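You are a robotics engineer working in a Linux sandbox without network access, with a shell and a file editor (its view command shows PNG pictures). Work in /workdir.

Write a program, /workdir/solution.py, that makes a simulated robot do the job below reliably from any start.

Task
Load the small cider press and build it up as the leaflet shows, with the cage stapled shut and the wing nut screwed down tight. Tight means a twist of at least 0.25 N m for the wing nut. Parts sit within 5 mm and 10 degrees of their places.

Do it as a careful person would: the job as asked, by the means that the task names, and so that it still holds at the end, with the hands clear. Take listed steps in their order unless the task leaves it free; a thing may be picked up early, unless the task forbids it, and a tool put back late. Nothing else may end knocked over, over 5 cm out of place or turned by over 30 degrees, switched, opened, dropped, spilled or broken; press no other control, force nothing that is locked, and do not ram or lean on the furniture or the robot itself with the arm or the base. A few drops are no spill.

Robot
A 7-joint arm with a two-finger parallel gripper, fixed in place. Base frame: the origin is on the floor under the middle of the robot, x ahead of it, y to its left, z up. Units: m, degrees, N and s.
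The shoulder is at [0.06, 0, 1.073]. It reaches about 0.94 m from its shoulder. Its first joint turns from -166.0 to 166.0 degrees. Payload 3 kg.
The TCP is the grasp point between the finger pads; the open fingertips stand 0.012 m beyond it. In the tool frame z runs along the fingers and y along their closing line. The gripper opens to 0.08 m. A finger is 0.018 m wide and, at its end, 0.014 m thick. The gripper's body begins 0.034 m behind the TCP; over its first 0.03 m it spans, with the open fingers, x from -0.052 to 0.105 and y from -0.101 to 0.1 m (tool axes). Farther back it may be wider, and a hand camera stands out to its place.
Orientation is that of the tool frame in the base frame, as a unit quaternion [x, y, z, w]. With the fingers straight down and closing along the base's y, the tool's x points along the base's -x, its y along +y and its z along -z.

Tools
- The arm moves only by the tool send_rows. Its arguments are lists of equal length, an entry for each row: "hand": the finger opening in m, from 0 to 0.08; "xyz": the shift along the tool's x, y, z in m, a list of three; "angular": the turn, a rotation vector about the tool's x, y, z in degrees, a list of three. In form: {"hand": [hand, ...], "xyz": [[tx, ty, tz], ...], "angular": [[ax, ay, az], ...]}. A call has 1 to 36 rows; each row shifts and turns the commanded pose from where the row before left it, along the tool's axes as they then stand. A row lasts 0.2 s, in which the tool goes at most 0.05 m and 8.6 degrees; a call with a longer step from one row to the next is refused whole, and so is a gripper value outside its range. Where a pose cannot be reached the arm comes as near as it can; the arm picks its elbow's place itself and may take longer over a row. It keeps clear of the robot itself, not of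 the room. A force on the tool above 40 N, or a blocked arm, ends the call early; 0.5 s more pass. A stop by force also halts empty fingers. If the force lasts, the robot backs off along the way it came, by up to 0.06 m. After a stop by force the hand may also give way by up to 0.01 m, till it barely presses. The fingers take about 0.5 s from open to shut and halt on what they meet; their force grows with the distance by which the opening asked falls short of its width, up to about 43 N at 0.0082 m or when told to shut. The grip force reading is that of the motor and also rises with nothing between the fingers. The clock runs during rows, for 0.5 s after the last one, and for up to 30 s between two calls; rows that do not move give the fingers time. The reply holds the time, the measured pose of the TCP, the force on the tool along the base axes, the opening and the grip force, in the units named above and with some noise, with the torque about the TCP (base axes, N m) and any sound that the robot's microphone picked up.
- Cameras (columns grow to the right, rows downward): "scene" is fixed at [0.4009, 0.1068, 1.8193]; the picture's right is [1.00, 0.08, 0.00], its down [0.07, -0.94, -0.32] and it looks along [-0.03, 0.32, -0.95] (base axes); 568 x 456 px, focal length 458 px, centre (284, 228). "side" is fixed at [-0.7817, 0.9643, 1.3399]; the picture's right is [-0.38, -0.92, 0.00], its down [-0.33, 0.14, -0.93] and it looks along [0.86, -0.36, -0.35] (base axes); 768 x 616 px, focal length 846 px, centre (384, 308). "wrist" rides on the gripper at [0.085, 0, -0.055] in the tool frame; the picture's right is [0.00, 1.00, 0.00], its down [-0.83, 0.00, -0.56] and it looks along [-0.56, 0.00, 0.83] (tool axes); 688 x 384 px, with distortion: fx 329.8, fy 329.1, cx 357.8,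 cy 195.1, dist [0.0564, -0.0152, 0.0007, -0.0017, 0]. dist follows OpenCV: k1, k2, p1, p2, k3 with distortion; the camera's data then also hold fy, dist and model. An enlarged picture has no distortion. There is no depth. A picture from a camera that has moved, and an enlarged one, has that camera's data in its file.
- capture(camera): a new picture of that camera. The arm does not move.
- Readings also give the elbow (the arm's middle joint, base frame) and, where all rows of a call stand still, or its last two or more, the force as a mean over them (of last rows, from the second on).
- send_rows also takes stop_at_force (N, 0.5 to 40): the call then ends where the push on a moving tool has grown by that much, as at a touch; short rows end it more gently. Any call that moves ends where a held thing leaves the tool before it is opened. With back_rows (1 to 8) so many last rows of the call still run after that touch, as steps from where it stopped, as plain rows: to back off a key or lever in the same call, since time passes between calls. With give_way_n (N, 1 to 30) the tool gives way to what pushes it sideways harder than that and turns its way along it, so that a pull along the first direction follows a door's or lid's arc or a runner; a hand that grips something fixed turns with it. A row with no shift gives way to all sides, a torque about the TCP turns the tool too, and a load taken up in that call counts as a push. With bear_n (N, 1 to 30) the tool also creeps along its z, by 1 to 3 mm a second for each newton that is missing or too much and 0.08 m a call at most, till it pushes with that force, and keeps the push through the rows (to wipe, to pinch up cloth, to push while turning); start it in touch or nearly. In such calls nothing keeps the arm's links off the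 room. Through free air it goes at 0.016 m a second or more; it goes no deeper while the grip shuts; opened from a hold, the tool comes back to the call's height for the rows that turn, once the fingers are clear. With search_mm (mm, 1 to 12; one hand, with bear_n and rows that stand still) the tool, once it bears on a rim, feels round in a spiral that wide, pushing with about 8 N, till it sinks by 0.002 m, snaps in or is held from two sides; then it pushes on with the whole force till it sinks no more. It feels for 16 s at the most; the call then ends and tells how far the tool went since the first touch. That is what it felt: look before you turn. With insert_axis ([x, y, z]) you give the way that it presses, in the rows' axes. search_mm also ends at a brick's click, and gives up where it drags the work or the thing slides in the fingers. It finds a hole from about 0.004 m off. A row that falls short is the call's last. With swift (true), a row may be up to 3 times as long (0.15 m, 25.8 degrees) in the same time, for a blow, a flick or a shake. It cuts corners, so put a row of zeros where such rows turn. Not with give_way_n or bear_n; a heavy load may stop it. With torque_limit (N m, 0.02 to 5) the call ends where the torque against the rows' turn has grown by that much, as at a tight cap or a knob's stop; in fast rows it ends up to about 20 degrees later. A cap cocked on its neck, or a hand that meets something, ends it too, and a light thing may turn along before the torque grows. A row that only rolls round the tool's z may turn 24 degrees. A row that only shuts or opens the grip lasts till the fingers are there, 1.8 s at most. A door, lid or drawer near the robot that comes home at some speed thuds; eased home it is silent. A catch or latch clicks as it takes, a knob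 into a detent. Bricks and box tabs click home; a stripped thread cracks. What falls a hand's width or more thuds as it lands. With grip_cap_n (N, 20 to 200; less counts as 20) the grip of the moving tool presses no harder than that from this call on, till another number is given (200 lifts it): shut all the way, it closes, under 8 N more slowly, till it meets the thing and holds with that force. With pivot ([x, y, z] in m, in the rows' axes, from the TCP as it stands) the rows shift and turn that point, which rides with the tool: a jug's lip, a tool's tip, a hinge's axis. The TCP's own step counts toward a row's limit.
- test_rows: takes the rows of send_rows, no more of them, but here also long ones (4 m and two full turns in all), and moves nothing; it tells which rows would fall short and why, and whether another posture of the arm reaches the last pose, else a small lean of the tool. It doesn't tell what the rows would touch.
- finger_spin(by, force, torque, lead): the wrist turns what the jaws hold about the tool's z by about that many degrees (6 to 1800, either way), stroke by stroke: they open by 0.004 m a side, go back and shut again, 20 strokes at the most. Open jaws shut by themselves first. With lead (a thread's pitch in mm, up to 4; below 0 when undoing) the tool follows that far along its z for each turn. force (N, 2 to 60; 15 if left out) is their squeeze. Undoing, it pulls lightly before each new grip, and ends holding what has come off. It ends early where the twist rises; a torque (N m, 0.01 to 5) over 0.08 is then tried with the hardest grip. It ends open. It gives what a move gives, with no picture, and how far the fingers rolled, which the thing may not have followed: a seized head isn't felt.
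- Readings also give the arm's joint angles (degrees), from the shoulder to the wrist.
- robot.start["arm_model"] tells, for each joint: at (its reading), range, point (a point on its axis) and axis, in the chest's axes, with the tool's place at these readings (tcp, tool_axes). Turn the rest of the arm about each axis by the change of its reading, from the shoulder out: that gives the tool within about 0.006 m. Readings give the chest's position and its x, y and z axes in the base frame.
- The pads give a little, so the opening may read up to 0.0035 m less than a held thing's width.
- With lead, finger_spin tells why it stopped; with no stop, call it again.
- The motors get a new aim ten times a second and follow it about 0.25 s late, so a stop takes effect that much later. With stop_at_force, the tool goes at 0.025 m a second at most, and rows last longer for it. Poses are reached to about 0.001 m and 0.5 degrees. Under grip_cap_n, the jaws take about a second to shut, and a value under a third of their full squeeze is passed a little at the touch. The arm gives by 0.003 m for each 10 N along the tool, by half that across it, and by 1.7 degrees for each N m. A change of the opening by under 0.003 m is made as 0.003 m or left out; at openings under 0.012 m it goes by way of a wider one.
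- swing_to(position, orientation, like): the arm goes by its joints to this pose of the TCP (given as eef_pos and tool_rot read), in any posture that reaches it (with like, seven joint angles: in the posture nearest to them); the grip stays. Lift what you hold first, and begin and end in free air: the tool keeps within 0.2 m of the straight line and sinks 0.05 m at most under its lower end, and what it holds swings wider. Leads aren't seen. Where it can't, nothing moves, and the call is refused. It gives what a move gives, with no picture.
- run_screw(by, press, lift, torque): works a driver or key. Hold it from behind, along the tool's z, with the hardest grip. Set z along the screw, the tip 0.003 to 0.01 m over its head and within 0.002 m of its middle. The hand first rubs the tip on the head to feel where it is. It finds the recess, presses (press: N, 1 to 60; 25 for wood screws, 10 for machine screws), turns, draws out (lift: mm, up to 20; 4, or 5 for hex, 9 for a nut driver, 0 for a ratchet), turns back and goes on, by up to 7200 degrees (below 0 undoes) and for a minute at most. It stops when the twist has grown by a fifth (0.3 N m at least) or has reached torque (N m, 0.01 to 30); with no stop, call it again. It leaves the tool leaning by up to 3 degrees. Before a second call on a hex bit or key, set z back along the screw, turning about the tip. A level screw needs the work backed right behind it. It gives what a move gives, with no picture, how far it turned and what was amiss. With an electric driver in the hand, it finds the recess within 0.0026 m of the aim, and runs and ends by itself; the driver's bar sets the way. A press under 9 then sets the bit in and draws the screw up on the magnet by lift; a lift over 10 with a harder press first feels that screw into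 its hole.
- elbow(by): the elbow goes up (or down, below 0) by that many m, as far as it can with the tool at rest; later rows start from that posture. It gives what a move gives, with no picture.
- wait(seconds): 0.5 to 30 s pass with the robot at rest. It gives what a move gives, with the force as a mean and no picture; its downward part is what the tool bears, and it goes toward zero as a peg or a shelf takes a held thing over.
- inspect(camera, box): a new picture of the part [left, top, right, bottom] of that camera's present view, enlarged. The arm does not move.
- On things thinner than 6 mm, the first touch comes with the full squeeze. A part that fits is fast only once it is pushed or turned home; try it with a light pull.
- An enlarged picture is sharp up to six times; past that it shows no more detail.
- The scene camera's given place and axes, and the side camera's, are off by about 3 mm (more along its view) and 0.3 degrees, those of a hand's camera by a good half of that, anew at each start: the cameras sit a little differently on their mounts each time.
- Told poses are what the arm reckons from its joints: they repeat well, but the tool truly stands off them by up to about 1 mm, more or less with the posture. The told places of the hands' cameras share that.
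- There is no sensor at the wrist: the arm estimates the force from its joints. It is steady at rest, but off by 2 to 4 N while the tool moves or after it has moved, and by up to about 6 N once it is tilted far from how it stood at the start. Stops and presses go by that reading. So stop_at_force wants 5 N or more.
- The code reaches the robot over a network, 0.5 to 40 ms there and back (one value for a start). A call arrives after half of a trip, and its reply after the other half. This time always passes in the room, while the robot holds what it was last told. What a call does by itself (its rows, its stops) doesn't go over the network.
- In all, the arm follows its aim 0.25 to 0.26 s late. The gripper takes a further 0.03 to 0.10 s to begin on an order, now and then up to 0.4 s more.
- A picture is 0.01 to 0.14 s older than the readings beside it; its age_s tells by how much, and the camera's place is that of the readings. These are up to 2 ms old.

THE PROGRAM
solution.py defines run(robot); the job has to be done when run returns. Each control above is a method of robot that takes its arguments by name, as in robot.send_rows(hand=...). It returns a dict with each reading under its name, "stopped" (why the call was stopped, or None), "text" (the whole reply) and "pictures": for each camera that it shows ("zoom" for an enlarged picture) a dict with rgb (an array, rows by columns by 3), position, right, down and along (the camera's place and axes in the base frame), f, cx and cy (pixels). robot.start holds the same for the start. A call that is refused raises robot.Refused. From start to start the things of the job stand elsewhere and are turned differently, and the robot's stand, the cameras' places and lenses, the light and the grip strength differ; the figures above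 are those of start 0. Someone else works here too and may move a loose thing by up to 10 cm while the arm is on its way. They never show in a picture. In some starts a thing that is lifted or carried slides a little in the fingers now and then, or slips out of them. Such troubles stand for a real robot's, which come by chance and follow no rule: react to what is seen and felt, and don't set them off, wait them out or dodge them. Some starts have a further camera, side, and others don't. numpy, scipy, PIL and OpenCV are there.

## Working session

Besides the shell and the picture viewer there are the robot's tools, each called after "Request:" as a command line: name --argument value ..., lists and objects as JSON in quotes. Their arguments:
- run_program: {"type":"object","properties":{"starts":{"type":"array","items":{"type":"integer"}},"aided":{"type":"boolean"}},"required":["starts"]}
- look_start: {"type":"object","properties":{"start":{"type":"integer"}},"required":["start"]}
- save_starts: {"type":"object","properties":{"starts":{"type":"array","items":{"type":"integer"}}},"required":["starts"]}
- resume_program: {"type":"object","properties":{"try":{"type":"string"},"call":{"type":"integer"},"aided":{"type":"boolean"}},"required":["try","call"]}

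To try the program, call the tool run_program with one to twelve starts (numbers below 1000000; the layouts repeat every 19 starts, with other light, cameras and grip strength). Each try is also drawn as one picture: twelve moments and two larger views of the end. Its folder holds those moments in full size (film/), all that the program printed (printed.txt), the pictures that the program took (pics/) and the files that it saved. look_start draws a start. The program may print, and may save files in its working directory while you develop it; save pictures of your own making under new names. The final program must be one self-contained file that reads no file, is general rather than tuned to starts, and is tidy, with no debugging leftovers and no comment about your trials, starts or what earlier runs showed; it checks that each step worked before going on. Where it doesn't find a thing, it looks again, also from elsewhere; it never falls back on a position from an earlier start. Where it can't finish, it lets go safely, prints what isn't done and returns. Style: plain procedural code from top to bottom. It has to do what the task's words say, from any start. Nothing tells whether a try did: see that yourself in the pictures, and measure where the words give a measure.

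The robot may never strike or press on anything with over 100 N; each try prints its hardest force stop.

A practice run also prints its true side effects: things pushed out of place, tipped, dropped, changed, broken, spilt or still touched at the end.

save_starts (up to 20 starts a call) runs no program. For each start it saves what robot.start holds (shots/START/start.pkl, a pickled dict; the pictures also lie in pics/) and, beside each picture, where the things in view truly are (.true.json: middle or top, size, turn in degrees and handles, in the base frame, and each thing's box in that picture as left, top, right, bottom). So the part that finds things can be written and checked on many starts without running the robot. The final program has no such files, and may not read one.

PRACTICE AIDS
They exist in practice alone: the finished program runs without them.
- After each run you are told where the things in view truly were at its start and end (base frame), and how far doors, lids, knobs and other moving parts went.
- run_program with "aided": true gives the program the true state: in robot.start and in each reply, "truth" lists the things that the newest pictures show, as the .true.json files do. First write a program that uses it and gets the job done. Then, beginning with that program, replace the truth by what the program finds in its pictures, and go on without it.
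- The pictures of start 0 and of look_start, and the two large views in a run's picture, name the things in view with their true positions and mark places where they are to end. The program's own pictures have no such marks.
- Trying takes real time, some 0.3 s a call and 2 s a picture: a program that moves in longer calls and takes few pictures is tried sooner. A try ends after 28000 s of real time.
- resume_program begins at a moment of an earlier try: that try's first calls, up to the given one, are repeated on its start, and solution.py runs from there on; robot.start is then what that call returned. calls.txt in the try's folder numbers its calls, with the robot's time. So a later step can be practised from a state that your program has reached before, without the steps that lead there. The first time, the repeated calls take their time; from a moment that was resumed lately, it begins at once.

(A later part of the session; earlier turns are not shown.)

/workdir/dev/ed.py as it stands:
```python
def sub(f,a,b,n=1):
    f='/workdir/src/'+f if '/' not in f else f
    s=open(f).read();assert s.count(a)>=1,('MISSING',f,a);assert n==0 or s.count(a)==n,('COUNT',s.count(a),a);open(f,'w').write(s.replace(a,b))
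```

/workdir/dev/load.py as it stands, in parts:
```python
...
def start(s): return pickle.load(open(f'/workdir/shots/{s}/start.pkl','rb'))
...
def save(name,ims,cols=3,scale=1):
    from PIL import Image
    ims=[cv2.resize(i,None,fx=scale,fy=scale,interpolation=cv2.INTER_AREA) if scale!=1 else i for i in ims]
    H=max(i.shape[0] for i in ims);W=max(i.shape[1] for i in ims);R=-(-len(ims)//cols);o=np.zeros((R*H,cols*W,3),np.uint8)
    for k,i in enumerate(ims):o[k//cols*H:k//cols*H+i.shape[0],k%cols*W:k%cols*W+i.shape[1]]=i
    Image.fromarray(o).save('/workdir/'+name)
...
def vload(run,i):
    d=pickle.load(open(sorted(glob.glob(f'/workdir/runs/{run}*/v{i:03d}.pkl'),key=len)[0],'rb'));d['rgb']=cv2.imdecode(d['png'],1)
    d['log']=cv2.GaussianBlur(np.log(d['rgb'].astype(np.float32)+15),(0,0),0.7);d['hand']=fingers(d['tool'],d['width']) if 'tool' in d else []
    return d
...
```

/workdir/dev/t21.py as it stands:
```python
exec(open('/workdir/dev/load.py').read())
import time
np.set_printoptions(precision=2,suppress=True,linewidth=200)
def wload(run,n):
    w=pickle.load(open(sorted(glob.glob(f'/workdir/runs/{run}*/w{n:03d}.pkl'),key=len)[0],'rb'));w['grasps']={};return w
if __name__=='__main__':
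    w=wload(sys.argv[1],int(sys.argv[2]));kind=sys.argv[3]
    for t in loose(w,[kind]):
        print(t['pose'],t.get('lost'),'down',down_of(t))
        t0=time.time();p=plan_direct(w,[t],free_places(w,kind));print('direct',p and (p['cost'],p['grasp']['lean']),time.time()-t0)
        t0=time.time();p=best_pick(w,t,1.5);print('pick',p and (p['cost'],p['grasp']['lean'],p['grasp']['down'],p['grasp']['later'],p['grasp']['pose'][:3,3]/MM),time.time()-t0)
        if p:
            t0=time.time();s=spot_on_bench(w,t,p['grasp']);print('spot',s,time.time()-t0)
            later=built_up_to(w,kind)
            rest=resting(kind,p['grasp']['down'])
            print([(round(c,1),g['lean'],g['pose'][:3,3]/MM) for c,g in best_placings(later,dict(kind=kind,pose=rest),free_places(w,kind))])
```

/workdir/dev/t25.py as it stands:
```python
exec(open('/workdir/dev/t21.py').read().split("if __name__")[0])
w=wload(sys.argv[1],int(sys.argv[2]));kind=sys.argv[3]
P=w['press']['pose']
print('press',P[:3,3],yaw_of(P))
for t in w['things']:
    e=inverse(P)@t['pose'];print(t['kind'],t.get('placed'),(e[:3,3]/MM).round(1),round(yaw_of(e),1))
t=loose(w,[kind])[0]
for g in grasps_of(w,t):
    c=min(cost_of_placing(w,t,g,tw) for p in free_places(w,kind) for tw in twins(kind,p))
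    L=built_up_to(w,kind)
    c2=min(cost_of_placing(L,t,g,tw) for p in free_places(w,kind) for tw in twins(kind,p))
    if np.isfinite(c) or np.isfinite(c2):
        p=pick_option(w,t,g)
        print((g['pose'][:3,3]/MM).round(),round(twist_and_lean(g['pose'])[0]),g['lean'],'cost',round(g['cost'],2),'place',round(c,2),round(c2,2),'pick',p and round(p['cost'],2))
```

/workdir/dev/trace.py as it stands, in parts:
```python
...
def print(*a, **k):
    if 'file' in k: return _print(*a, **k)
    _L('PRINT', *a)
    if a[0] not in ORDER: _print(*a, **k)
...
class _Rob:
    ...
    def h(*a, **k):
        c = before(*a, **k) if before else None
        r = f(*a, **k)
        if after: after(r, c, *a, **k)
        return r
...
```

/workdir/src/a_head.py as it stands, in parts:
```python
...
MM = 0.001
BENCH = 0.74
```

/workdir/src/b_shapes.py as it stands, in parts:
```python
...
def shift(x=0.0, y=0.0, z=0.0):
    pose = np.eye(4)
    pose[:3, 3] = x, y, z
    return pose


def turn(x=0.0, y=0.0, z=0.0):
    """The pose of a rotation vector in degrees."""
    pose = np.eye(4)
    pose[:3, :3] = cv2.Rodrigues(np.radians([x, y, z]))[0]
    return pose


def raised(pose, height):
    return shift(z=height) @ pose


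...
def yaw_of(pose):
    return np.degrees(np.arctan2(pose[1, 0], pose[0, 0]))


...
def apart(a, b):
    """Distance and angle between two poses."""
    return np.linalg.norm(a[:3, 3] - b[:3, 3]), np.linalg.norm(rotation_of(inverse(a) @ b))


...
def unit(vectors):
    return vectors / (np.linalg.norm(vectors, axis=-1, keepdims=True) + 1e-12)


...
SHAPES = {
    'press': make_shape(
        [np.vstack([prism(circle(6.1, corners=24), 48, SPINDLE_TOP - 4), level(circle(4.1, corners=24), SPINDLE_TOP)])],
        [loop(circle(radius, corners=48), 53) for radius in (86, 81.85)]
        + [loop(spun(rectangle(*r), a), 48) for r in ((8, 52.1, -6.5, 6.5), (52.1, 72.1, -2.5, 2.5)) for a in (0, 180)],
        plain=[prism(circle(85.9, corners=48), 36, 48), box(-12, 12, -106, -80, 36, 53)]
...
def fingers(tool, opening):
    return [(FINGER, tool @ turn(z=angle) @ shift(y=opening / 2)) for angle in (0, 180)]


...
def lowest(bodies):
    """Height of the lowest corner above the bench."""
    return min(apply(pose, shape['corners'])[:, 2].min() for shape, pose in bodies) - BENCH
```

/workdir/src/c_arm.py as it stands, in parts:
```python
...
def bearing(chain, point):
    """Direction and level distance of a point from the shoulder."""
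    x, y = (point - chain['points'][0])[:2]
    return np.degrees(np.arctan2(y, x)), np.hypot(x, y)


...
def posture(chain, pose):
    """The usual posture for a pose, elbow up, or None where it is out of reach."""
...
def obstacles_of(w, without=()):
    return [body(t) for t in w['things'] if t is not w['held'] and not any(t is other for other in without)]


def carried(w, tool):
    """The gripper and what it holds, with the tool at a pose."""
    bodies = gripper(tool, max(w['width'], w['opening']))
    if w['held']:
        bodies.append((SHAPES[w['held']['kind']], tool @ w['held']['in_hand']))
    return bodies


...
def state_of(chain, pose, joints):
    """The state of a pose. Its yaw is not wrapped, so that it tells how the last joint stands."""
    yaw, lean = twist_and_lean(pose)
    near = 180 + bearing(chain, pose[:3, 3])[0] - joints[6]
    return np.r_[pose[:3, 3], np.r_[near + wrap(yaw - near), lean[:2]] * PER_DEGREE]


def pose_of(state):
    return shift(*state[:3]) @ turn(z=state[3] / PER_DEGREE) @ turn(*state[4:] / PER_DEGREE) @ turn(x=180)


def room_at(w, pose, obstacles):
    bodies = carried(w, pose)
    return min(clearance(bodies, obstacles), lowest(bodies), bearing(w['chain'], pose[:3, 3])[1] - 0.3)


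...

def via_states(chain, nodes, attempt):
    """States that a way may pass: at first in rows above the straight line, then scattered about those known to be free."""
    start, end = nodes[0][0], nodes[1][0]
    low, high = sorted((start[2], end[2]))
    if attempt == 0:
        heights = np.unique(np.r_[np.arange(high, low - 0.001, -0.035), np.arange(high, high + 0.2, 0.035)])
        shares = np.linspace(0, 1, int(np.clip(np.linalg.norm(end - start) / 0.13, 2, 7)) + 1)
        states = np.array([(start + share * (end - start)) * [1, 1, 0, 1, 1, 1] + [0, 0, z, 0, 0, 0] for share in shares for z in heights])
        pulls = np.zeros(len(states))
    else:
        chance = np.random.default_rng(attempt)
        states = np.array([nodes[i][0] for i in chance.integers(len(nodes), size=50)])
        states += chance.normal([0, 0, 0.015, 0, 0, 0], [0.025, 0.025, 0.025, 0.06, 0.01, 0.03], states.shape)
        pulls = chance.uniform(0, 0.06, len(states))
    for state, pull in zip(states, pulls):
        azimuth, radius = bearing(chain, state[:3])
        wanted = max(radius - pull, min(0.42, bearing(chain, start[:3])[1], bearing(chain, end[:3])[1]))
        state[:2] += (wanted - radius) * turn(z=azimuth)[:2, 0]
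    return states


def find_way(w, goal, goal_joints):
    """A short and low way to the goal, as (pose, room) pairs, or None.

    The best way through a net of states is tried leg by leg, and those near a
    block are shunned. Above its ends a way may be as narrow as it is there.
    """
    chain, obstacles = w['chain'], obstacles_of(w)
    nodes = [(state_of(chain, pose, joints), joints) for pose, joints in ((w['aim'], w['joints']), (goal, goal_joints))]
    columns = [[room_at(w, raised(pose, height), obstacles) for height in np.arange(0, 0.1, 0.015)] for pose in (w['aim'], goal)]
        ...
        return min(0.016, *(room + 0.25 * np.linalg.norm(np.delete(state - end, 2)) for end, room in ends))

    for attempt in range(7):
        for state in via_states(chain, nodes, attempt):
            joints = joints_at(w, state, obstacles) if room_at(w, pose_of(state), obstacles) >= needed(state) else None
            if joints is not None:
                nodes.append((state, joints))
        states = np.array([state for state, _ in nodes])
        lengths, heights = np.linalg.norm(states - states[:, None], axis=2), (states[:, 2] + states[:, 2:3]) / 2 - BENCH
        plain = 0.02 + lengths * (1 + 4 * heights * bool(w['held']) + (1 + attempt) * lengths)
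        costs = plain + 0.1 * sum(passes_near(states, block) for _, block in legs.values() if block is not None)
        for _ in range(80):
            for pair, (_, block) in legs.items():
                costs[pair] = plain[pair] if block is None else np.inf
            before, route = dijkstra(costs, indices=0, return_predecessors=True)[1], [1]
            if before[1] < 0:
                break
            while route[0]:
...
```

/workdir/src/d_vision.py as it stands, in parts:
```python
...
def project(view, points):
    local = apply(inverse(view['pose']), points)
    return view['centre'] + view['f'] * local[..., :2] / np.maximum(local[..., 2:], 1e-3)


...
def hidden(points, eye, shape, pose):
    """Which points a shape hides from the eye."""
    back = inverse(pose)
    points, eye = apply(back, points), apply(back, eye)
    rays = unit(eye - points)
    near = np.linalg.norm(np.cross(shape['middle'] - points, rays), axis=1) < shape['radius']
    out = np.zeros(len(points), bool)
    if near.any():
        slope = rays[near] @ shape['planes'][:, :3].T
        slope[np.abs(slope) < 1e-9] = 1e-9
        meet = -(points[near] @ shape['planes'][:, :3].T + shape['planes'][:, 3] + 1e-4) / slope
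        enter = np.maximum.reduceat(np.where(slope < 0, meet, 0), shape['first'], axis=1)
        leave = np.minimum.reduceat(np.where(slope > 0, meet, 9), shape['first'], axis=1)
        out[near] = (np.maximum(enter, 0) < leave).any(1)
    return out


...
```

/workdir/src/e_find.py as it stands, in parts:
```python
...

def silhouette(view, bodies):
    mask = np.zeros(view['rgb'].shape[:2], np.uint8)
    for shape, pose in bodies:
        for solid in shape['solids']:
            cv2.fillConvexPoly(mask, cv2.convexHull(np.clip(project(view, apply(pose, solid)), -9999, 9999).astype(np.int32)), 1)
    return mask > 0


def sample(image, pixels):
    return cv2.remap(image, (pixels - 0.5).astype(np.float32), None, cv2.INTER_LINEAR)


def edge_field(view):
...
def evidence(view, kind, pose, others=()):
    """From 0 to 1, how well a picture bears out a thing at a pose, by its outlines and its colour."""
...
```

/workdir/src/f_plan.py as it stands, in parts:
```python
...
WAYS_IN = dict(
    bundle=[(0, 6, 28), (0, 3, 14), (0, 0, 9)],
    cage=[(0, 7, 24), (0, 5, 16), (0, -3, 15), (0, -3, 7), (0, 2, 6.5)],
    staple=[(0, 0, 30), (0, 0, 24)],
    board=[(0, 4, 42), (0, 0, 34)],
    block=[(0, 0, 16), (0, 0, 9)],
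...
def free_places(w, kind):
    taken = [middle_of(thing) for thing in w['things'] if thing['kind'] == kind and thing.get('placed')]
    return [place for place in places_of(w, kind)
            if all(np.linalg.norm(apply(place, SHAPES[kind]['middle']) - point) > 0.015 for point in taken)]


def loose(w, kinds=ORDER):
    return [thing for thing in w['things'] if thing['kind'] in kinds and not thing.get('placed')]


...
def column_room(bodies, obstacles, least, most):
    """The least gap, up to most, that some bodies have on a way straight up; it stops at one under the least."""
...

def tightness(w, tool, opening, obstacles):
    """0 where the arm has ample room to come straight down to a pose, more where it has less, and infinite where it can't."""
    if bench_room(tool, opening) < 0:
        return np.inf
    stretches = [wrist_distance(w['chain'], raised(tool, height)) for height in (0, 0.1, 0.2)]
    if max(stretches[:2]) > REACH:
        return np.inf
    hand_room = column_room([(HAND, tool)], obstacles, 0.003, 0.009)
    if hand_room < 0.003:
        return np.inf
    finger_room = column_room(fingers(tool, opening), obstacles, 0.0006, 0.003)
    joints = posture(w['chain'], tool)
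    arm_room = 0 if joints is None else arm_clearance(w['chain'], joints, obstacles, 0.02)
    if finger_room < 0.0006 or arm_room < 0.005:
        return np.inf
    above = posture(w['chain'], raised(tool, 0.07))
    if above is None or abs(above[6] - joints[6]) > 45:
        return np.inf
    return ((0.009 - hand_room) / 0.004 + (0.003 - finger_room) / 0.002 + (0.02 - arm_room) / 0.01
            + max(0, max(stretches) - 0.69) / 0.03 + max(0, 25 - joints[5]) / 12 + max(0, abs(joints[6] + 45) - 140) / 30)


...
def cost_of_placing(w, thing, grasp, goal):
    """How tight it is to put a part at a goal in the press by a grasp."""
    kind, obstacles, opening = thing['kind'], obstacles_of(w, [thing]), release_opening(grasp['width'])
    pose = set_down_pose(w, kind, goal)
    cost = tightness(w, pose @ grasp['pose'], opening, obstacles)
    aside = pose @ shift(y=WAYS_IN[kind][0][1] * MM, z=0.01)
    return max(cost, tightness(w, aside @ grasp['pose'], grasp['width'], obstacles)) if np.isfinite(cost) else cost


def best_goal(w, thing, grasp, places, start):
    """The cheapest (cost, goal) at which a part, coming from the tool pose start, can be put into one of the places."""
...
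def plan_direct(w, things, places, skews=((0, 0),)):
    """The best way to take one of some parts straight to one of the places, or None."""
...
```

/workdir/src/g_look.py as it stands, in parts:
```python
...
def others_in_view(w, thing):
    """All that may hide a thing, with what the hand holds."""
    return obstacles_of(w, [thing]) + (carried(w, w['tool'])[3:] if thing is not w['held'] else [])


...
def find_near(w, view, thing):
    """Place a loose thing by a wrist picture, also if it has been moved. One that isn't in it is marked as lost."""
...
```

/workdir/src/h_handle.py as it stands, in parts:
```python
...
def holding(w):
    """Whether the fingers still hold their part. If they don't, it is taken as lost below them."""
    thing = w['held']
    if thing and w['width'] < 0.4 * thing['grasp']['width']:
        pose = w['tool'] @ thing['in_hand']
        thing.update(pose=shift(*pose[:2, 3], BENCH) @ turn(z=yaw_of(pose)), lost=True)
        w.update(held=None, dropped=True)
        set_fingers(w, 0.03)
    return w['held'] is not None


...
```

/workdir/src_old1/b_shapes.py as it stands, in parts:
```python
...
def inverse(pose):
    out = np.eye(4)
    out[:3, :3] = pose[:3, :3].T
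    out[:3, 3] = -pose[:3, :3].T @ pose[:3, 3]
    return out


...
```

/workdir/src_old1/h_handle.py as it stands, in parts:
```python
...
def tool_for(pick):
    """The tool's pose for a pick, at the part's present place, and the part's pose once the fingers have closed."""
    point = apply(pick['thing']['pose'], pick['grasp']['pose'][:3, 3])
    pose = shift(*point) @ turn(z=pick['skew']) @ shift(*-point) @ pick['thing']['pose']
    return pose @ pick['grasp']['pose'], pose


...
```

View /workdir/a.png

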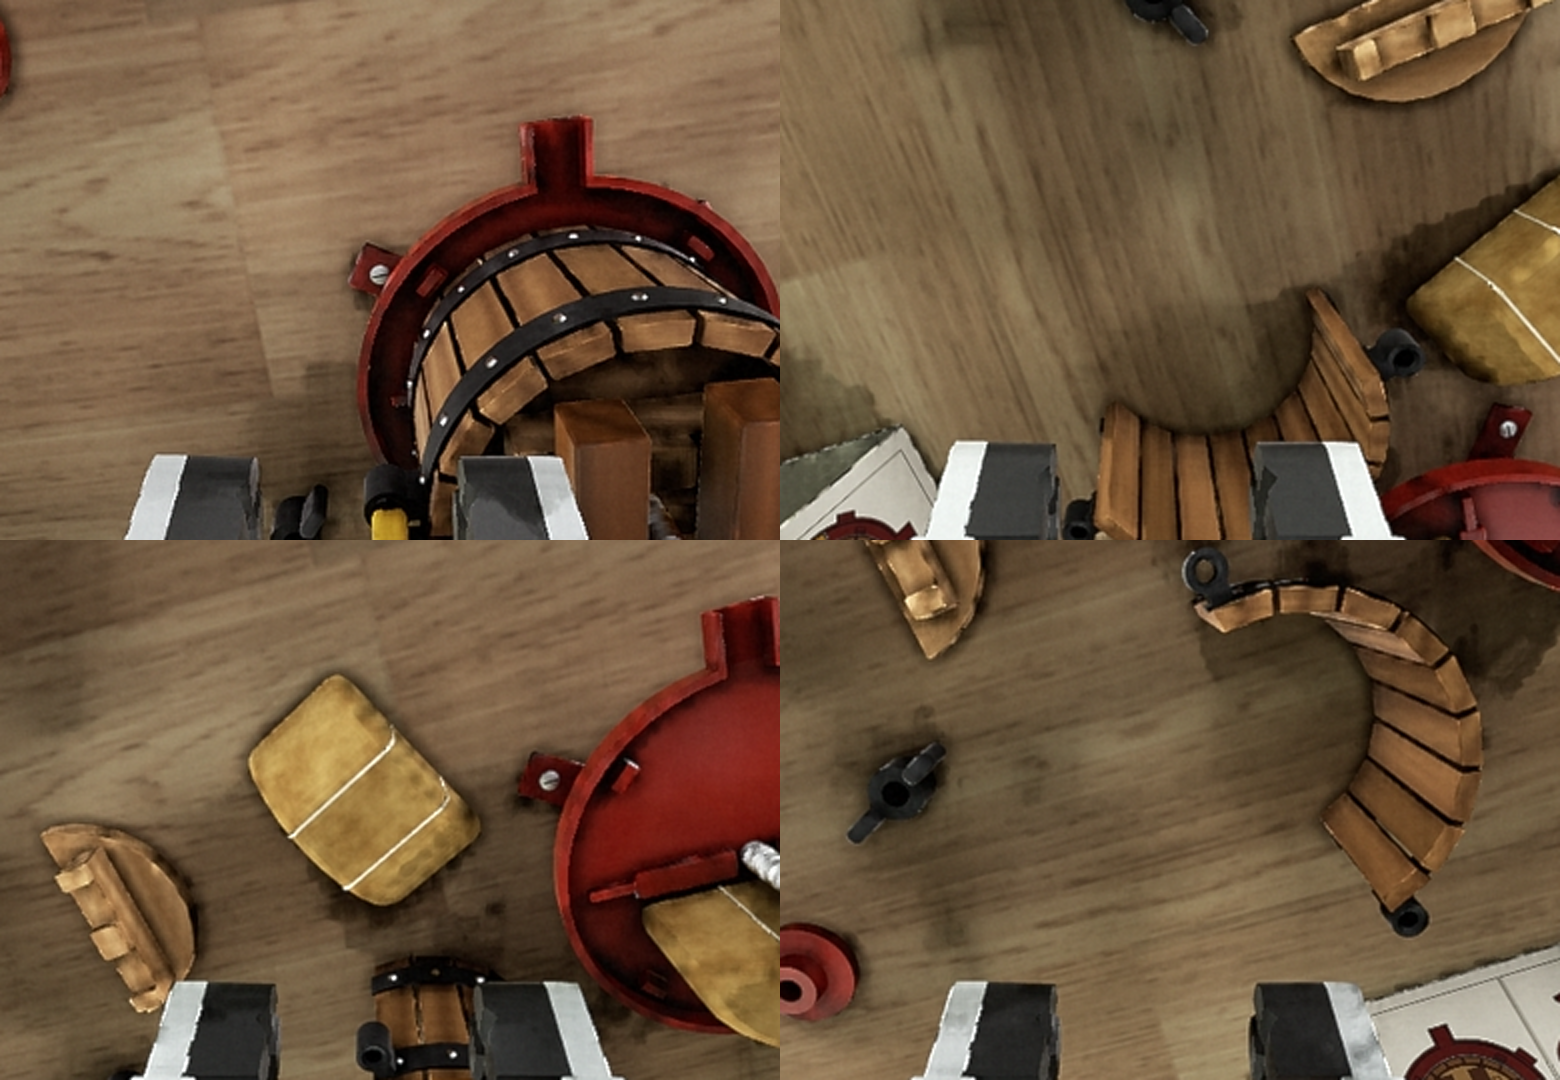

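```bash
cd /workdir && export OMP_NUM_THREADS=1 OPENBLAS_NUM_THREADS=1; cat dev/ed.py
python3 - <<'E'
exec(open('/workdir/dev/ed.py').read())
sub('src/d_vision.py',"""        out[near] = (np.maximum(enter, 0) < leave).any(1)""","""        out[near] = (np.maximum(enter, 0) < np.minimum(leave, np.linalg.norm(eye - points[near], axis=1)[:, None])).any(1)""")
sub('src/e_find.py',"""def silhouette(view, bodies):
    mask = np.zeros(view['rgb'].shape[:2], np.uint8)
    for shape, pose in bodies:
        for solid in shape['solids']:
            cv2.fillConvexPoly(mask, cv2.convexHull(np.clip(project(view, apply(pose, solid)), -9999, 9999).astype(np.int32)), 1)
    return mask > 0
""","""def silhouette(view, bodies):
    \"\"\"The pixels that some bodies cover, as far as they lie ahead of the camera.\"\"\"
    mask = np.zeros(view['rgb'].shape[:2], np.uint8)
    for points in (apply(pose, solid) for shape, pose in bodies for solid in shape['solids']):
        depths = (points - view['pose'][:3, 3]) @ view['pose'][:3, 2] - 0.02
        ahead, behind = np.flatnonzero(depths > 0)[:, None], depths <= 0
        cuts = points[ahead] + (points[behind] - points[ahead]) * (depths[ahead] / (depths[ahead] - depths[behind]))[..., None]
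        if len(ahead):
            pixels = project(view, np.vstack([points[~behind], *cuts]))
            cv2.fillConvexPoly(mask, cv2.convexHull(np.clip(pixels, -30000, 30000).astype(np.int32)), 1)
    return mask > 0
""")
sub('src/f_plan.py','''def tightness(w, tool, opening, obstacles):
    """0 where the arm has ample room to come straight down to a pose, more where it has less, and infinite where it can't."""''','''def tightness(w, tool, opening, obstacles, least=0.0006):
    """0 where the arm has ample room to come straight down to a pose, more where it has less, and infinite where it can't.

    The fingers need the least room given.
    """''')
sub('src/f_plan.py',"column_room(fingers(tool, opening), obstacles, 0.0006, 0.003)","column_room(fingers(tool, opening), obstacles, least, 0.003)")
sub('src/f_plan.py',"if finger_room < 0.0006 or arm_room","if finger_room < least or arm_room")
sub('src/f_plan.py',"(0.003 - finger_room) / 0.002 + (0.02 - arm_room) / 0.01\n","(0.003 - finger_room) / 0.002 + max(0, 0.0006 - finger_room) / 0.0007 + (0.02 - arm_room) / 0.01\n")
sub('src/f_plan.py','''    """How tight it is to put a part at a goal in the press by a grasp."""''','''    """How tight it is to put a part at a goal in the press by a grasp. The fingers may just touch its neighbours as they open."""''')
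sub('src/f_plan.py',"""    cost = tightness(w, pose @ grasp['pose'], opening, obstacles)
    aside = pose @ shift(y=WAYS_IN[kind][0][1] * MM, z=0.01)
    return max(cost, tightness(w, aside @ grasp['pose'], grasp['width'], obstacles)) if np.isfinite(cost) else cost""","""    cost = tightness(w, pose @ grasp['pose'], opening, obstacles, -0.001)
    aside = pose @ shift(y=WAYS_IN[kind][0][1] * MM, z=min(WAYS_IN[kind][0][2], 25) * MM)
    return max(cost, tightness(w, aside @ grasp['pose'], grasp['width'], obstacles)) if np.isfinite(cost) else cost""")
sub('src/h_handle.py',"""    if thing and w['width'] < 0.4 * thing['grasp']['width']:""","""    if thing and (w['width'] < 0.4 * thing['grasp']['width'] or 'left the tool' in w['said']):""")
E
python3 dev/t25.py 035_start50 217 board | tail -12; python3 - <<'E'
exec(open('/workdir/dev/t21.py').read().split("if __name__")[0])
w=wload('035_start42',177)
for i in (40,41):
    v=vload('035_start42',i);t=loose(w,['board'])[0];print(find_near(w,v,t),evidence(v,'board',t['pose'],others_in_view(w,t)),silhouette(v,obstacles_of(w,[t])).mean())
E
```

```text
def sub(f,a,b,n=1):
    f='/workdir/src/'+f if '/' not in f else f
    s=open(f).read();assert s.count(a)>=1,('MISSING',f,a);assert n==0 or s.count(a)==n,('COUNT',s.count(a),a);open(f,'w').write(s.replace(a,b))
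nut None [342.3 -60.6  -0. ] 136.6
staple True [-75.6  -0.7 129. ] -179.4
staple True [ 76.2   0.2 129. ] -0.7
[-19.  25.  32.] 0 17 cost 0.63 place 1.71 1.25 pick 0.63
[19. 25. 32.] 180 17 cost 0.63 place 1.3 1.08 pick 0.63
[-19.  25.  32.] 0 24 cost 0.73 place 2.53 1.84 pick 0.73
[19. 25. 32.] 180 24 cost 0.73 place 1.85 1.61 pick 0.73
[19. 25. 32.] 0 -17 cost 0.78 place 2.51 2.3 pick None
[19. 25. 32.] 0 -24 cost 0.88 place 2.51 2.3 pick None
[19. 25. 32.] 0 -31 cost 0.98 place 3.01 2.54 pick None
[19. 25. 32.] 0 -38 cost 1.08 place 2.4 2.4 pick None
[19. 25. 32.] 0 -45 cost 1.18 place 3.08 2.74 pick None
True 0.8240261297938786 0.14353768415925972
True 0.8324269064190168 0.08908513941312553
```

```bash
cd /workdir && export OMP_NUM_THREADS=1 OPENBLAS_NUM_THREADS=1; python3 - <<'E'
exec(open('/workdir/dev/ed.py').read())
sub('h_handle.py',"'left the tool' in w['said']","'left the tool' in str(w['stopped'])")
E
cat > dev/t27.py <<'E'
# carry heights of bundles and cages, from saved states
exec(open('/workdir/dev/t21.py').read().split("if __name__")[0])
import re
exec(os.environ.get('X','')) if (os:=__import__('os')) else 0
try: C=pickle.load(open('/tmp/carries.pkl','rb'))
except Exception:
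    C=[]
    for d in sorted(glob.glob('/workdir/runs/035_*')+glob.glob('/workdir/runs/027_*')):
        for m in re.finditer(r'\[(\d+) \d+s\] == pick (bundle|cage)',open(d+'/log.txt').read()):
            w=wload(d.split('/')[-1],int(m[1]));kind=m[2];pl=free_places(w,kind);p=plan_direct(w,loose(w,[kind]),pl)
            if not p: continue
            t=p['thing'];tool=tool_for(p);t['in_hand']=inverse(tool)@t['pose'];w['held']=t;w['width']=p['grasp']['width'];w['opening']=0
            w['aim']=w['tool']=shift(*p['aside'])@raised(tool,.033);w['joints']=posture(w['chain'],w['aim'])
            goal=best_goal(w,t,p['grasp'],pl,state_of(w['chain'],w['aim'],w['joints']))[1]
            g=shift(*turn(z=yaw_of(goal))[:3,:3]@np.array(WAYS_IN[kind][0])*MM)@goal@p['grasp']['pose'];w['grasps']={}
            C.append((d[-11:],w,g))
    pickle.dump(C,open('/tmp/carries.pkl','wb'))
R=[]
for n,w,g in C:
    t0=time.time();way=find_way(w,g,posture(w['chain'],g));dt=time.time()-t0
    if way is None: print(n,'none');continue
    P=[w['aim']]+[p for p,_ in way];h=np.array([lowest(carried(w,p)[3:]) for p in P])/MM
    L=np.array([max(d/np.clip(2.2*r,.008,.028),a/8) for (d,a),(_,r) in zip(map(apart,P,P[1:]),way)])
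    hm=(h[1:]+h[:-1])/2;R.append((L.sum(),(hm*L).sum()/L.sum(),h.max(),L[hm>50].sum(),L[hm>80].sum(),dt))
R=np.array(R);print(len(R),'rows, mean h, max h, rows>50, rows>80, time');print(R.mean(0));print(R.max(0))
E
time python3 dev/t27.py
```

```text
72 rows, mean h, max h, rows>50, rows>80, time
[ 24.92 131.84 204.57  23.91  20.15   0.74]
[ 50.12 184.83 262.93  48.08  45.33   9.41]
real	3m42.235s
user	3m40.627s
sys	0m1.064s
```

```bash
cd /workdir && export OMP_NUM_THREADS=1 OPENBLAS_NUM_THREADS=1; python3 - <<'E'
exec(open('/workdir/dev/t21.py').read().split("if __name__")[0])
C=pickle.load(open('/tmp/carries.pkl','rb'))
for n,w,g in C[:14:2]:
    way=find_way(w,g,posture(w['chain'],g));P=[w['aim']]+[p for p,_ in way]
    Pi=inverse(w['press']['pose'])
    print(n,w['held']['kind'],'start',(apply(Pi,P[0][:3,3])/MM).round(),'goal',(apply(Pi,g[:3,3])/MM).round(),'turn',round(apart(P[0],g)[1]))
    print('  h',[int(lowest(carried(w,p)[3:])/MM) for p in P][::2]);print('  d',[int(np.linalg.norm((p-g)[:2,3])/MM) for p in P][::2])
E
```

```text
027_start19 bundle start [ -59. -140.   89.] goal [-19. -37. 128.] turn 1
  h [32, 65, 72, 71, 71]
  d [111, 111, 98, 37, 0]
027_start19 cage start [-232.   81.  119.] goal [  0. -68. 154.] turn 17
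  h [32, 70, 123, 176, 229, 243, 242, 242, 230, 166, 102, 86, 70]
  d [275, 251, 216, 181, 146, 125, 63, 1, 0, 0, 0, 0, 0]
027_start21 bundle start [315.  10.  89.] goal [ 19. -37. 128.] turn 88
  h [32, 52, 80, 107, 132, 168, 204, 212, 211, 211, 199, 170, 148, 132, 116, 100, 84, 71]
  d [300, 273, 236, 200, 176, 141, 107, 91, 50, 11, 0, 0, 0, 0, 0, 0, 0, 0]
027_start21 cage start [142.  77. 119.] goal [ 52. -40. 154.] turn 76
  h [32, 67, 117, 167, 217, 242, 233, 220, 207, 163, 99, 83, 67]
  d [147, 135, 117, 100, 82, 73, 54, 27, 0, 0, 0, 0, 0]
027_start21 cage start [-164.  193.  119.] goal [ 20.  65. 154.] turn 97
  h [32, 52, 79, 102, 122, 149, 172, 162, 148, 137, 99, 83, 67]
  d [224, 204, 175, 149, 129, 100, 74, 52, 22, 0, 0, 0, 0]
027_start25 bundle start [ -87. -172.   89.] goal [-19. -36. 128.] turn 5
  h [33, 71, 71, 71, 71]
  d [151, 151, 107, 46, 0]
027_start25 bundle start [ 20.  34. 133.] goal [ 19.  36. 128.] turn 0
  h [76]
  d [2]
```

```bash
cd /workdir && export OMP_NUM_THREADS=1 OPENBLAS_NUM_THREADS=1; python3 - <<'E'
exec(open('/workdir/dev/ed.py').read())
sub('c_arm.py','''def via_states(chain, nodes, attempt):
    """States that a way may pass: at first in rows above the straight line, then scattered about those known to be free."""''','''def via_states(chain, nodes, attempt, asides):
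    """States that a way may pass: at first in rows above and beside the straight line, then scattered about those known to be free."""''')
sub('c_arm.py','''        states = np.array([(start + share * (end - start)) * [1, 1, 0, 1, 1, 1] + [0, 0, z, 0, 0, 0] for share in shares for z in heights])
''','''        offsets = [(0, z) for z in heights] + list(product(asides, np.unique([low, (low + high) / 2, high + 0.01])))
        across = unit(np.array([start[1] - end[1], end[0] - start[0]]))
        states = np.array([(start + share * (end - start)) * [1, 1, 0, 1, 1, 1] + [*aside * across, z, 0, 0, 0]
                           for share in shares for aside, z in offsets])
''')
sub('c_arm.py',"via_states(chain, nodes, attempt):\n            joints","via_states(chain, nodes, attempt, (0.07, -0.07, 0.15, -0.15) if w['held'] else ()):\n            joints")
sub('c_arm.py',"(1 + 4 * heights * bool(w['held'])","(1 + 15 * heights * bool(w['held'])")
sub('c_arm.py',"heights = np.linalg.norm(states - states[:, None], axis=2), (states[:, 2] + states[:, 2:3]) / 2 - BENCH","heights = np.linalg.norm(states - states[:, None], axis=2), (states[:, 2] + states[:, 2:3]) / 2 - states[:, 2].min()")
E
time python3 dev/t27.py
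```

```text
035_start49 none
71 rows, mean h, max h, rows>50, rows>80, time
[ 24.42  95.85 157.08  20.82  14.01   2.08]
[ 45.78 156.1  261.83  42.02  35.01  13.94]
real	2m46.513s
user	2m43.918s
sys	0m2.131s
```

```bash
cd /workdir && export OMP_NUM_THREADS=1 OPENBLAS_NUM_THREADS=1; python3 - <<'E'
exec(open('/workdir/dev/t21.py').read().split("if __name__")[0])
C=pickle.load(open('/tmp/carries.pkl','rb'))
import matplotlib; matplotlib.use('Agg')
E
cat > dev/t28.py <<'E'
exec(open('/workdir/dev/t21.py').read().split("if __name__")[0])
C=pickle.load(open('/tmp/carries.pkl','rb'));ims=[]
for i in map(int,sys.argv[1:]):
    n,w,g=C[i];t0=time.time();way=find_way(w,g,posture(w['chain'],g)) or [(g,0)];P=[w['aim']]+[p for p,_ in way]
    Pi=inverse(w['press']['pose']);im=np.full((380,500,3),255,np.uint8)
    def px(p): q=apply(Pi,p);return np.int32(np.c_[250+q[:,0]*550,190-q[:,1]*550])
    def dr(B,c):
        for sh,p in B:
            for s in sh['solids']: cv2.polylines(im,[cv2.convexHull(px(apply(p,s)))],True,c,1)
    dr(obstacles_of(w),(120,120,120));dr(carried(w,P[0]),(0,160,0));dr(carried(w,g),(200,0,0))
    q=px(np.array([p[:3,3] for p in P]));cv2.polylines(im,[q],False,(0,0,255),1);last=-99
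    for a,p in zip(q,P):
        h=int(lowest(carried(w,p)[3:])/MM)
        if abs(h-last)>25: cv2.putText(im,str(h),tuple(map(int,a)),0,.4,(0,0,255));last=h
    cv2.putText(im,f'{i} {n} {time.time()-t0:.1f}s turn {apart(P[0],g)[1]:.0f}',(5,15),0,.5,(0,0,0));ims.append(im)
save('a.png',ims,4)
E
python3 dev/t28.py 2 4 6 8 10 17 23 29 35 41 47 53
```

```text
Traceback (most recent call last):
  File "<stdin>", line 3, in <module>
ModuleNotFoundError: No module named 'matplotlib'
```

View /workdir/a.png

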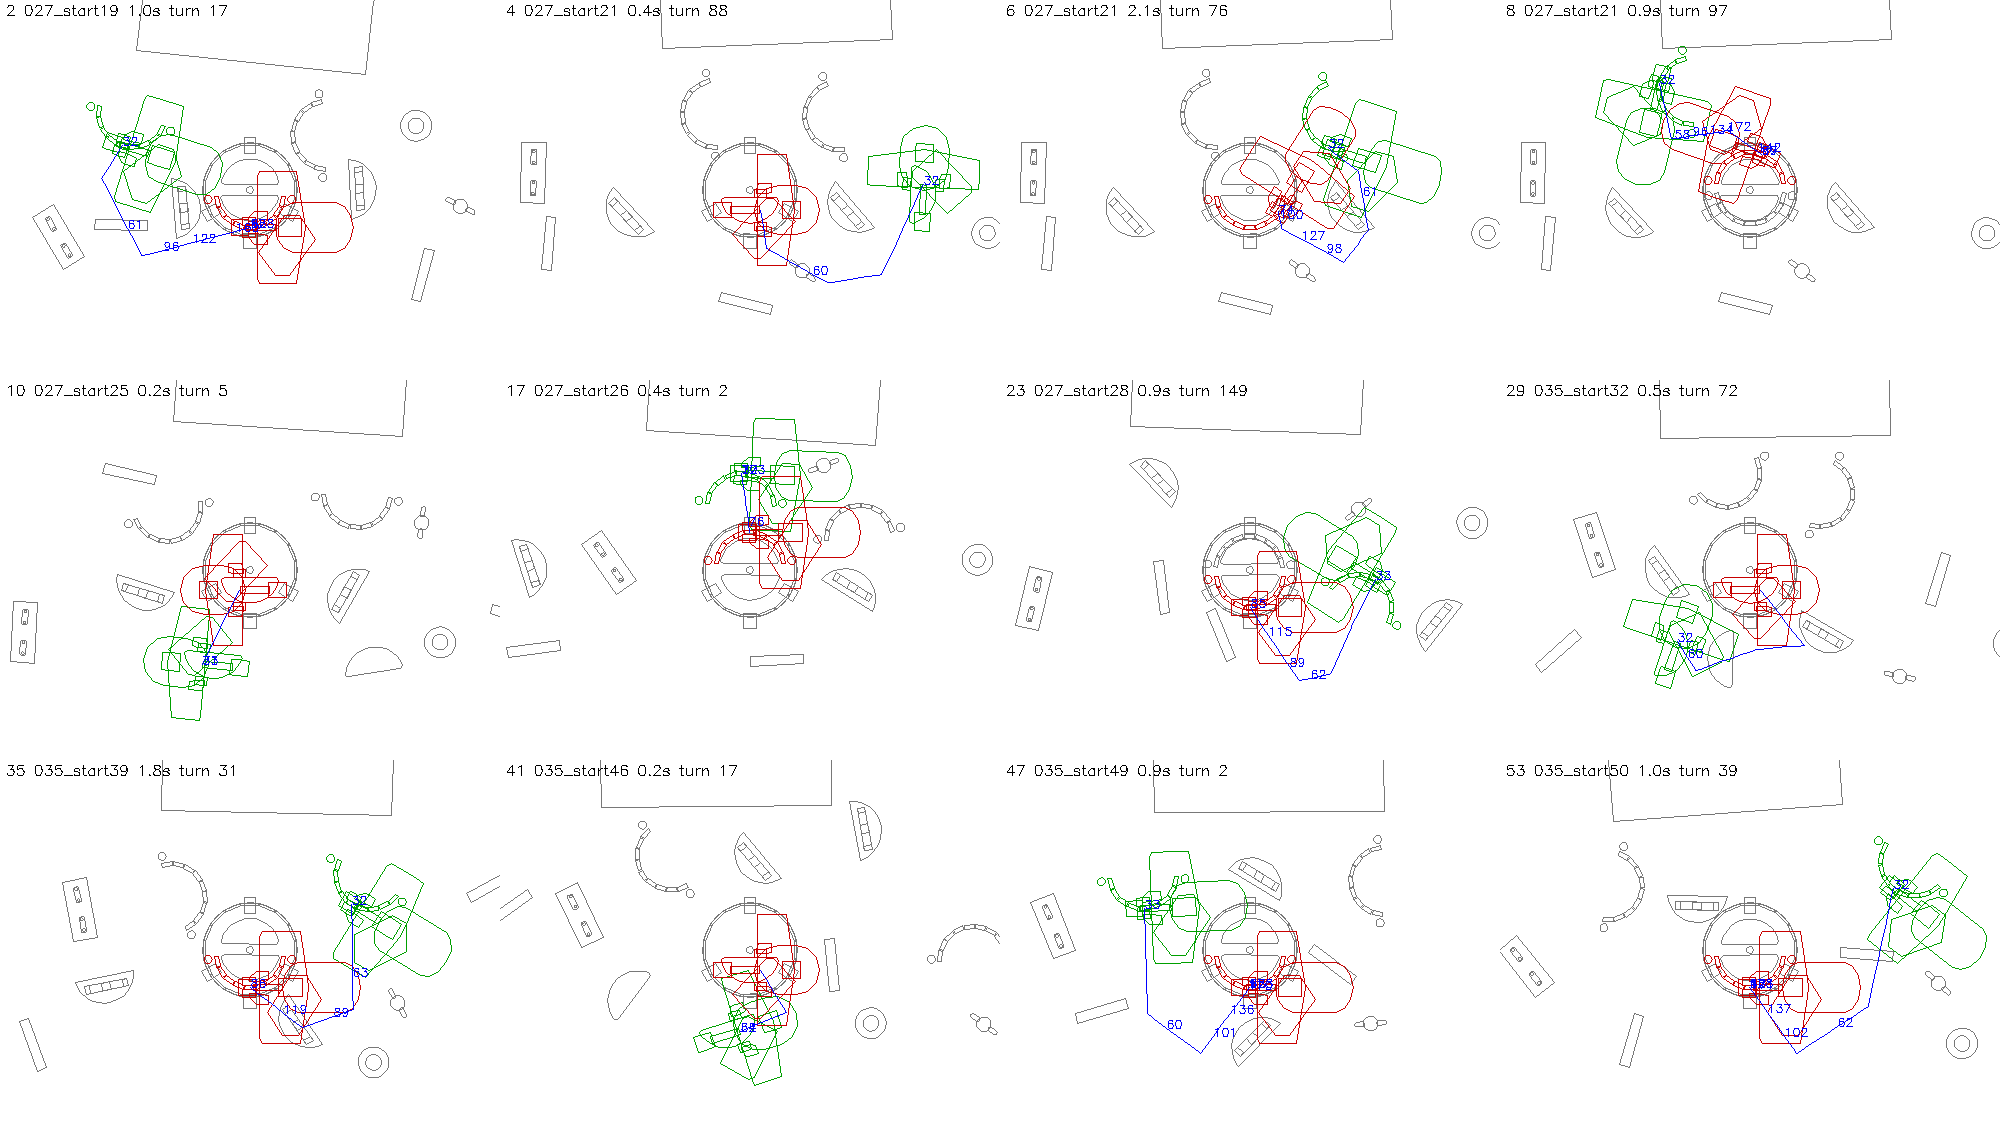

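```bash
cd /workdir && export OMP_NUM_THREADS=1 OPENBLAS_NUM_THREADS=1; python3 - <<'E'
exec(open('/workdir/dev/ed.py').read())
s=open('src/c_arm.py').read()
a=s.index('def via_states(');b=s.index('def find_way(')
s=s[:a]+'''def low_states(w, start, end, shares):
    """States for carrying a part low: beside the straight line, and just outside the press before the end."""
    across = np.r_[unit(np.array([start[1] - end[1], end[0] - start[0]])), 0, 0, 0, 0]
    middle = apply(pose_of(end) @ w['held']['in_hand'], SHAPES[w['held']['kind']]['middle'])
    outward = np.r_[unit((middle - w['press']['pose'][:3, 3])[:2]), 0, 0, 0, 0]
    states = [end + distance * outward + [0, 0, 0.004, 0, 0, 0] for distance in (0.05, 0.1, 0.15)]
    for share, aside, z in product(shares, (0.07, -0.07, 0.15, -0.15), {start[2], max(start[2], end[2]) + 0.005}):
        states.append(start + share * (end - start) + aside * across)
        states[-1][2] = z
    return states


def via_states(w, nodes, attempt):
    """States that a way may pass: at first in rows above the straight line, then scattered about those known to be free."""
    chain, start, end = w['chain'], nodes[0][0], nodes[1][0]
    low, high = sorted((start[2], end[2]))
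    if attempt == 0:
        heights = np.unique(np.r_[np.arange(high, low - 0.001, -0.035), np.arange(high, high + 0.2, 0.035)])
        shares = np.linspace(0, 1, int(np.clip(np.linalg.norm(end - start) / 0.13, 2, 7)) + 1)
        states = [(start + share * (end - start)) * [1, 1, 0, 1, 1, 1] + [0, 0, z, 0, 0, 0] for share in shares for z in heights]
        states = np.array(states + (low_states(w, start, end, shares) if w['held'] else []))
        pulls = np.zeros(len(states))
    else:
        chance = np.random.default_rng(attempt)
        states = np.array([nodes[i][0] for i in chance.integers(min(len(nodes), 2 + 999 * (attempt % 2)), size=50)])
        states += chance.normal([0, 0, 0.015, 0, 0, 0], [0.025, 0.025, 0.025, 0.06, 0.01, 0.03], states.shape)
        pulls = chance.uniform(0, 0.06, len(states))
    for state, pull in zip(states, pulls):
        azimuth, radius = bearing(chain, state[:3])
        wanted = max(radius - pull, min(0.42, bearing(chain, start[:3])[1] - 0.1 * bool(w['held']), bearing(chain, end[:3])[1] - 0.1 * bool(w['held'])))
        state[:2] += (wanted - radius) * turn(z=azimuth)[:2, 0]
    return states


'''+s[b:]
s=s.replace("via_states(chain, nodes, attempt, (0.07, -0.07, 0.15, -0.15) if w['held'] else ())","via_states(w, nodes, attempt)")
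s=s.replace("chance.integers(min(len(nodes), 2 + 999 * (attempt % 2)), size=50)","chance.integers(len(nodes) if attempt % 2 else 2, size=50)")
s=s.replace("min(0.42, bearing(chain, start[:3])[1] - 0.1 * bool(w['held']), bearing(chain, end[:3])[1] - 0.1 * bool(w['held']))","min(0.42, bearing(chain, start[:3])[1], bearing(chain, end[:3])[1])")
open('src/c_arm.py','w').write(s)
sub('/workdir/dev/t27.py',"if way is None: print(n,'none');continue","if way is None: print(len(R),n,'none');continue")
sub('/workdir/dev/t27.py',"R=np.array(R);","R=np.array(R);print([(i,int(r[2]),round(r[5])) for i,r in enumerate(R) if r[2]>130 or r[5]>5]);")
E
time python3 dev/t27.py
```

```text
14 027_start25 none
21 027_start28 none
28 035_start32 none
31 035_start39 none
38 035_start46 none
41 035_start49 none
[(1, 212, 3), (3, 137, 2), (5, 141, 1), (6, 167, 3), (7, 172, 1), (8, 172, 1), (9, 242, 3), (17, 137, 1), (19, 142, 0), (20, 173, 1), (21, 137, 1), (23, 211, 1), (25, 137, 0), (31, 137, 1), (32, 242, 1), (34, 141, 2), (35, 137, 1), (36, 187, 3), (38, 243, 6), (42, 256, 8), (43, 243, 3), (48, 137, 1), (49, 231, 11), (50, 141, 6), (52, 176, 0), (56, 173, 5), (57, 211, 1), (60, 221, 2), (61, 242, 3), (63, 212, 1), (64, 172, 1), (65, 252, 3)]
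66 rows, mean h, max h, rows>50, rows>80, time
[ 23.42  86.65 132.95  19.85   9.94   1.41]
[ 53.93 160.11 256.51  44.83  36.3   11.34]
real	2m36.645s
user	2m33.804s
sys	0m2.816s
```

```bash
cd /workdir && export OMP_NUM_THREADS=1 OPENBLAS_NUM_THREADS=1; python3 dev/t28.py 14 22 30 34 1 9 7 3; python3 - <<'E'
exec(open('/workdir/dev/t21.py').read().split("if __name__")[0])
C=pickle.load(open('/tmp/carries.pkl','rb'))
for i in (14,22,3,7):
    n,w,g=C[i];obs=obstacles_of(w);e=state_of(w['chain'],g,posture(w['chain'],g));s=state_of(w['chain'],w['aim'],w['joints'])
    L=low_states(w,s,e,[0])
    print(i,w['held']['kind'],'col',[round(room_at(w,raised(g,h),obs)/MM,1) for h in np.arange(0,.1,.015)],'out',[round(room_at(w,pose_of(e+k*(L[1]-e)),obs)/MM,1) for k in (.1,.2,.3,.5,.7,1)],[round(bearing(w['chain'],x[:3])[1],2) for x in (s,e,*L[:3])])
E
```

```text
14 cage col [np.float64(3.5), np.float64(3.5), np.float64(3.5), np.float64(7.7), np.float64(16.1), np.float64(16.1), 20.0] out [np.float64(5.8), np.float64(5.9), np.float64(7.1), np.float64(15.6), np.float64(17.8), 20.0] [np.float64(0.72), np.float64(0.69), np.float64(0.74), np.float64(0.79), np.float64(0.84)]
22 cage col [np.float64(4.2), np.float64(4.2), np.float64(4.2), np.float64(7.8), np.float64(14.9), np.float64(14.9), 20.0] out [np.float64(6.6), np.float64(9.4), np.float64(13.4), np.float64(17.0), np.float64(17.8), 20.0] [np.float64(0.82), np.float64(0.58), np.float64(0.53), np.float64(0.48), np.float64(0.43)]
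3 cage col [np.float64(4.0), np.float64(4.0), np.float64(4.0), np.float64(7.7), np.float64(16.9), np.float64(16.9), 20.0] out [np.float64(6.1), np.float64(5.9), np.float64(7.1), np.float64(15.6), np.float64(17.8), 20.0] [np.float64(0.47), np.float64(0.7), np.float64(0.75), np.float64(0.8), np.float64(0.85)]
7 cage col [np.float64(3.8), np.float64(3.8), np.float64(3.8), np.float64(7.8), np.float64(15.9), np.float64(15.9), 20.0] out [np.float64(6.4), np.float64(9.1), np.float64(13.0), np.float64(17.0), np.float64(17.8), 20.0] [np.float64(0.81), np.float64(0.67), np.float64(0.72), np.float64(0.77), np.float64(0.82)]
```

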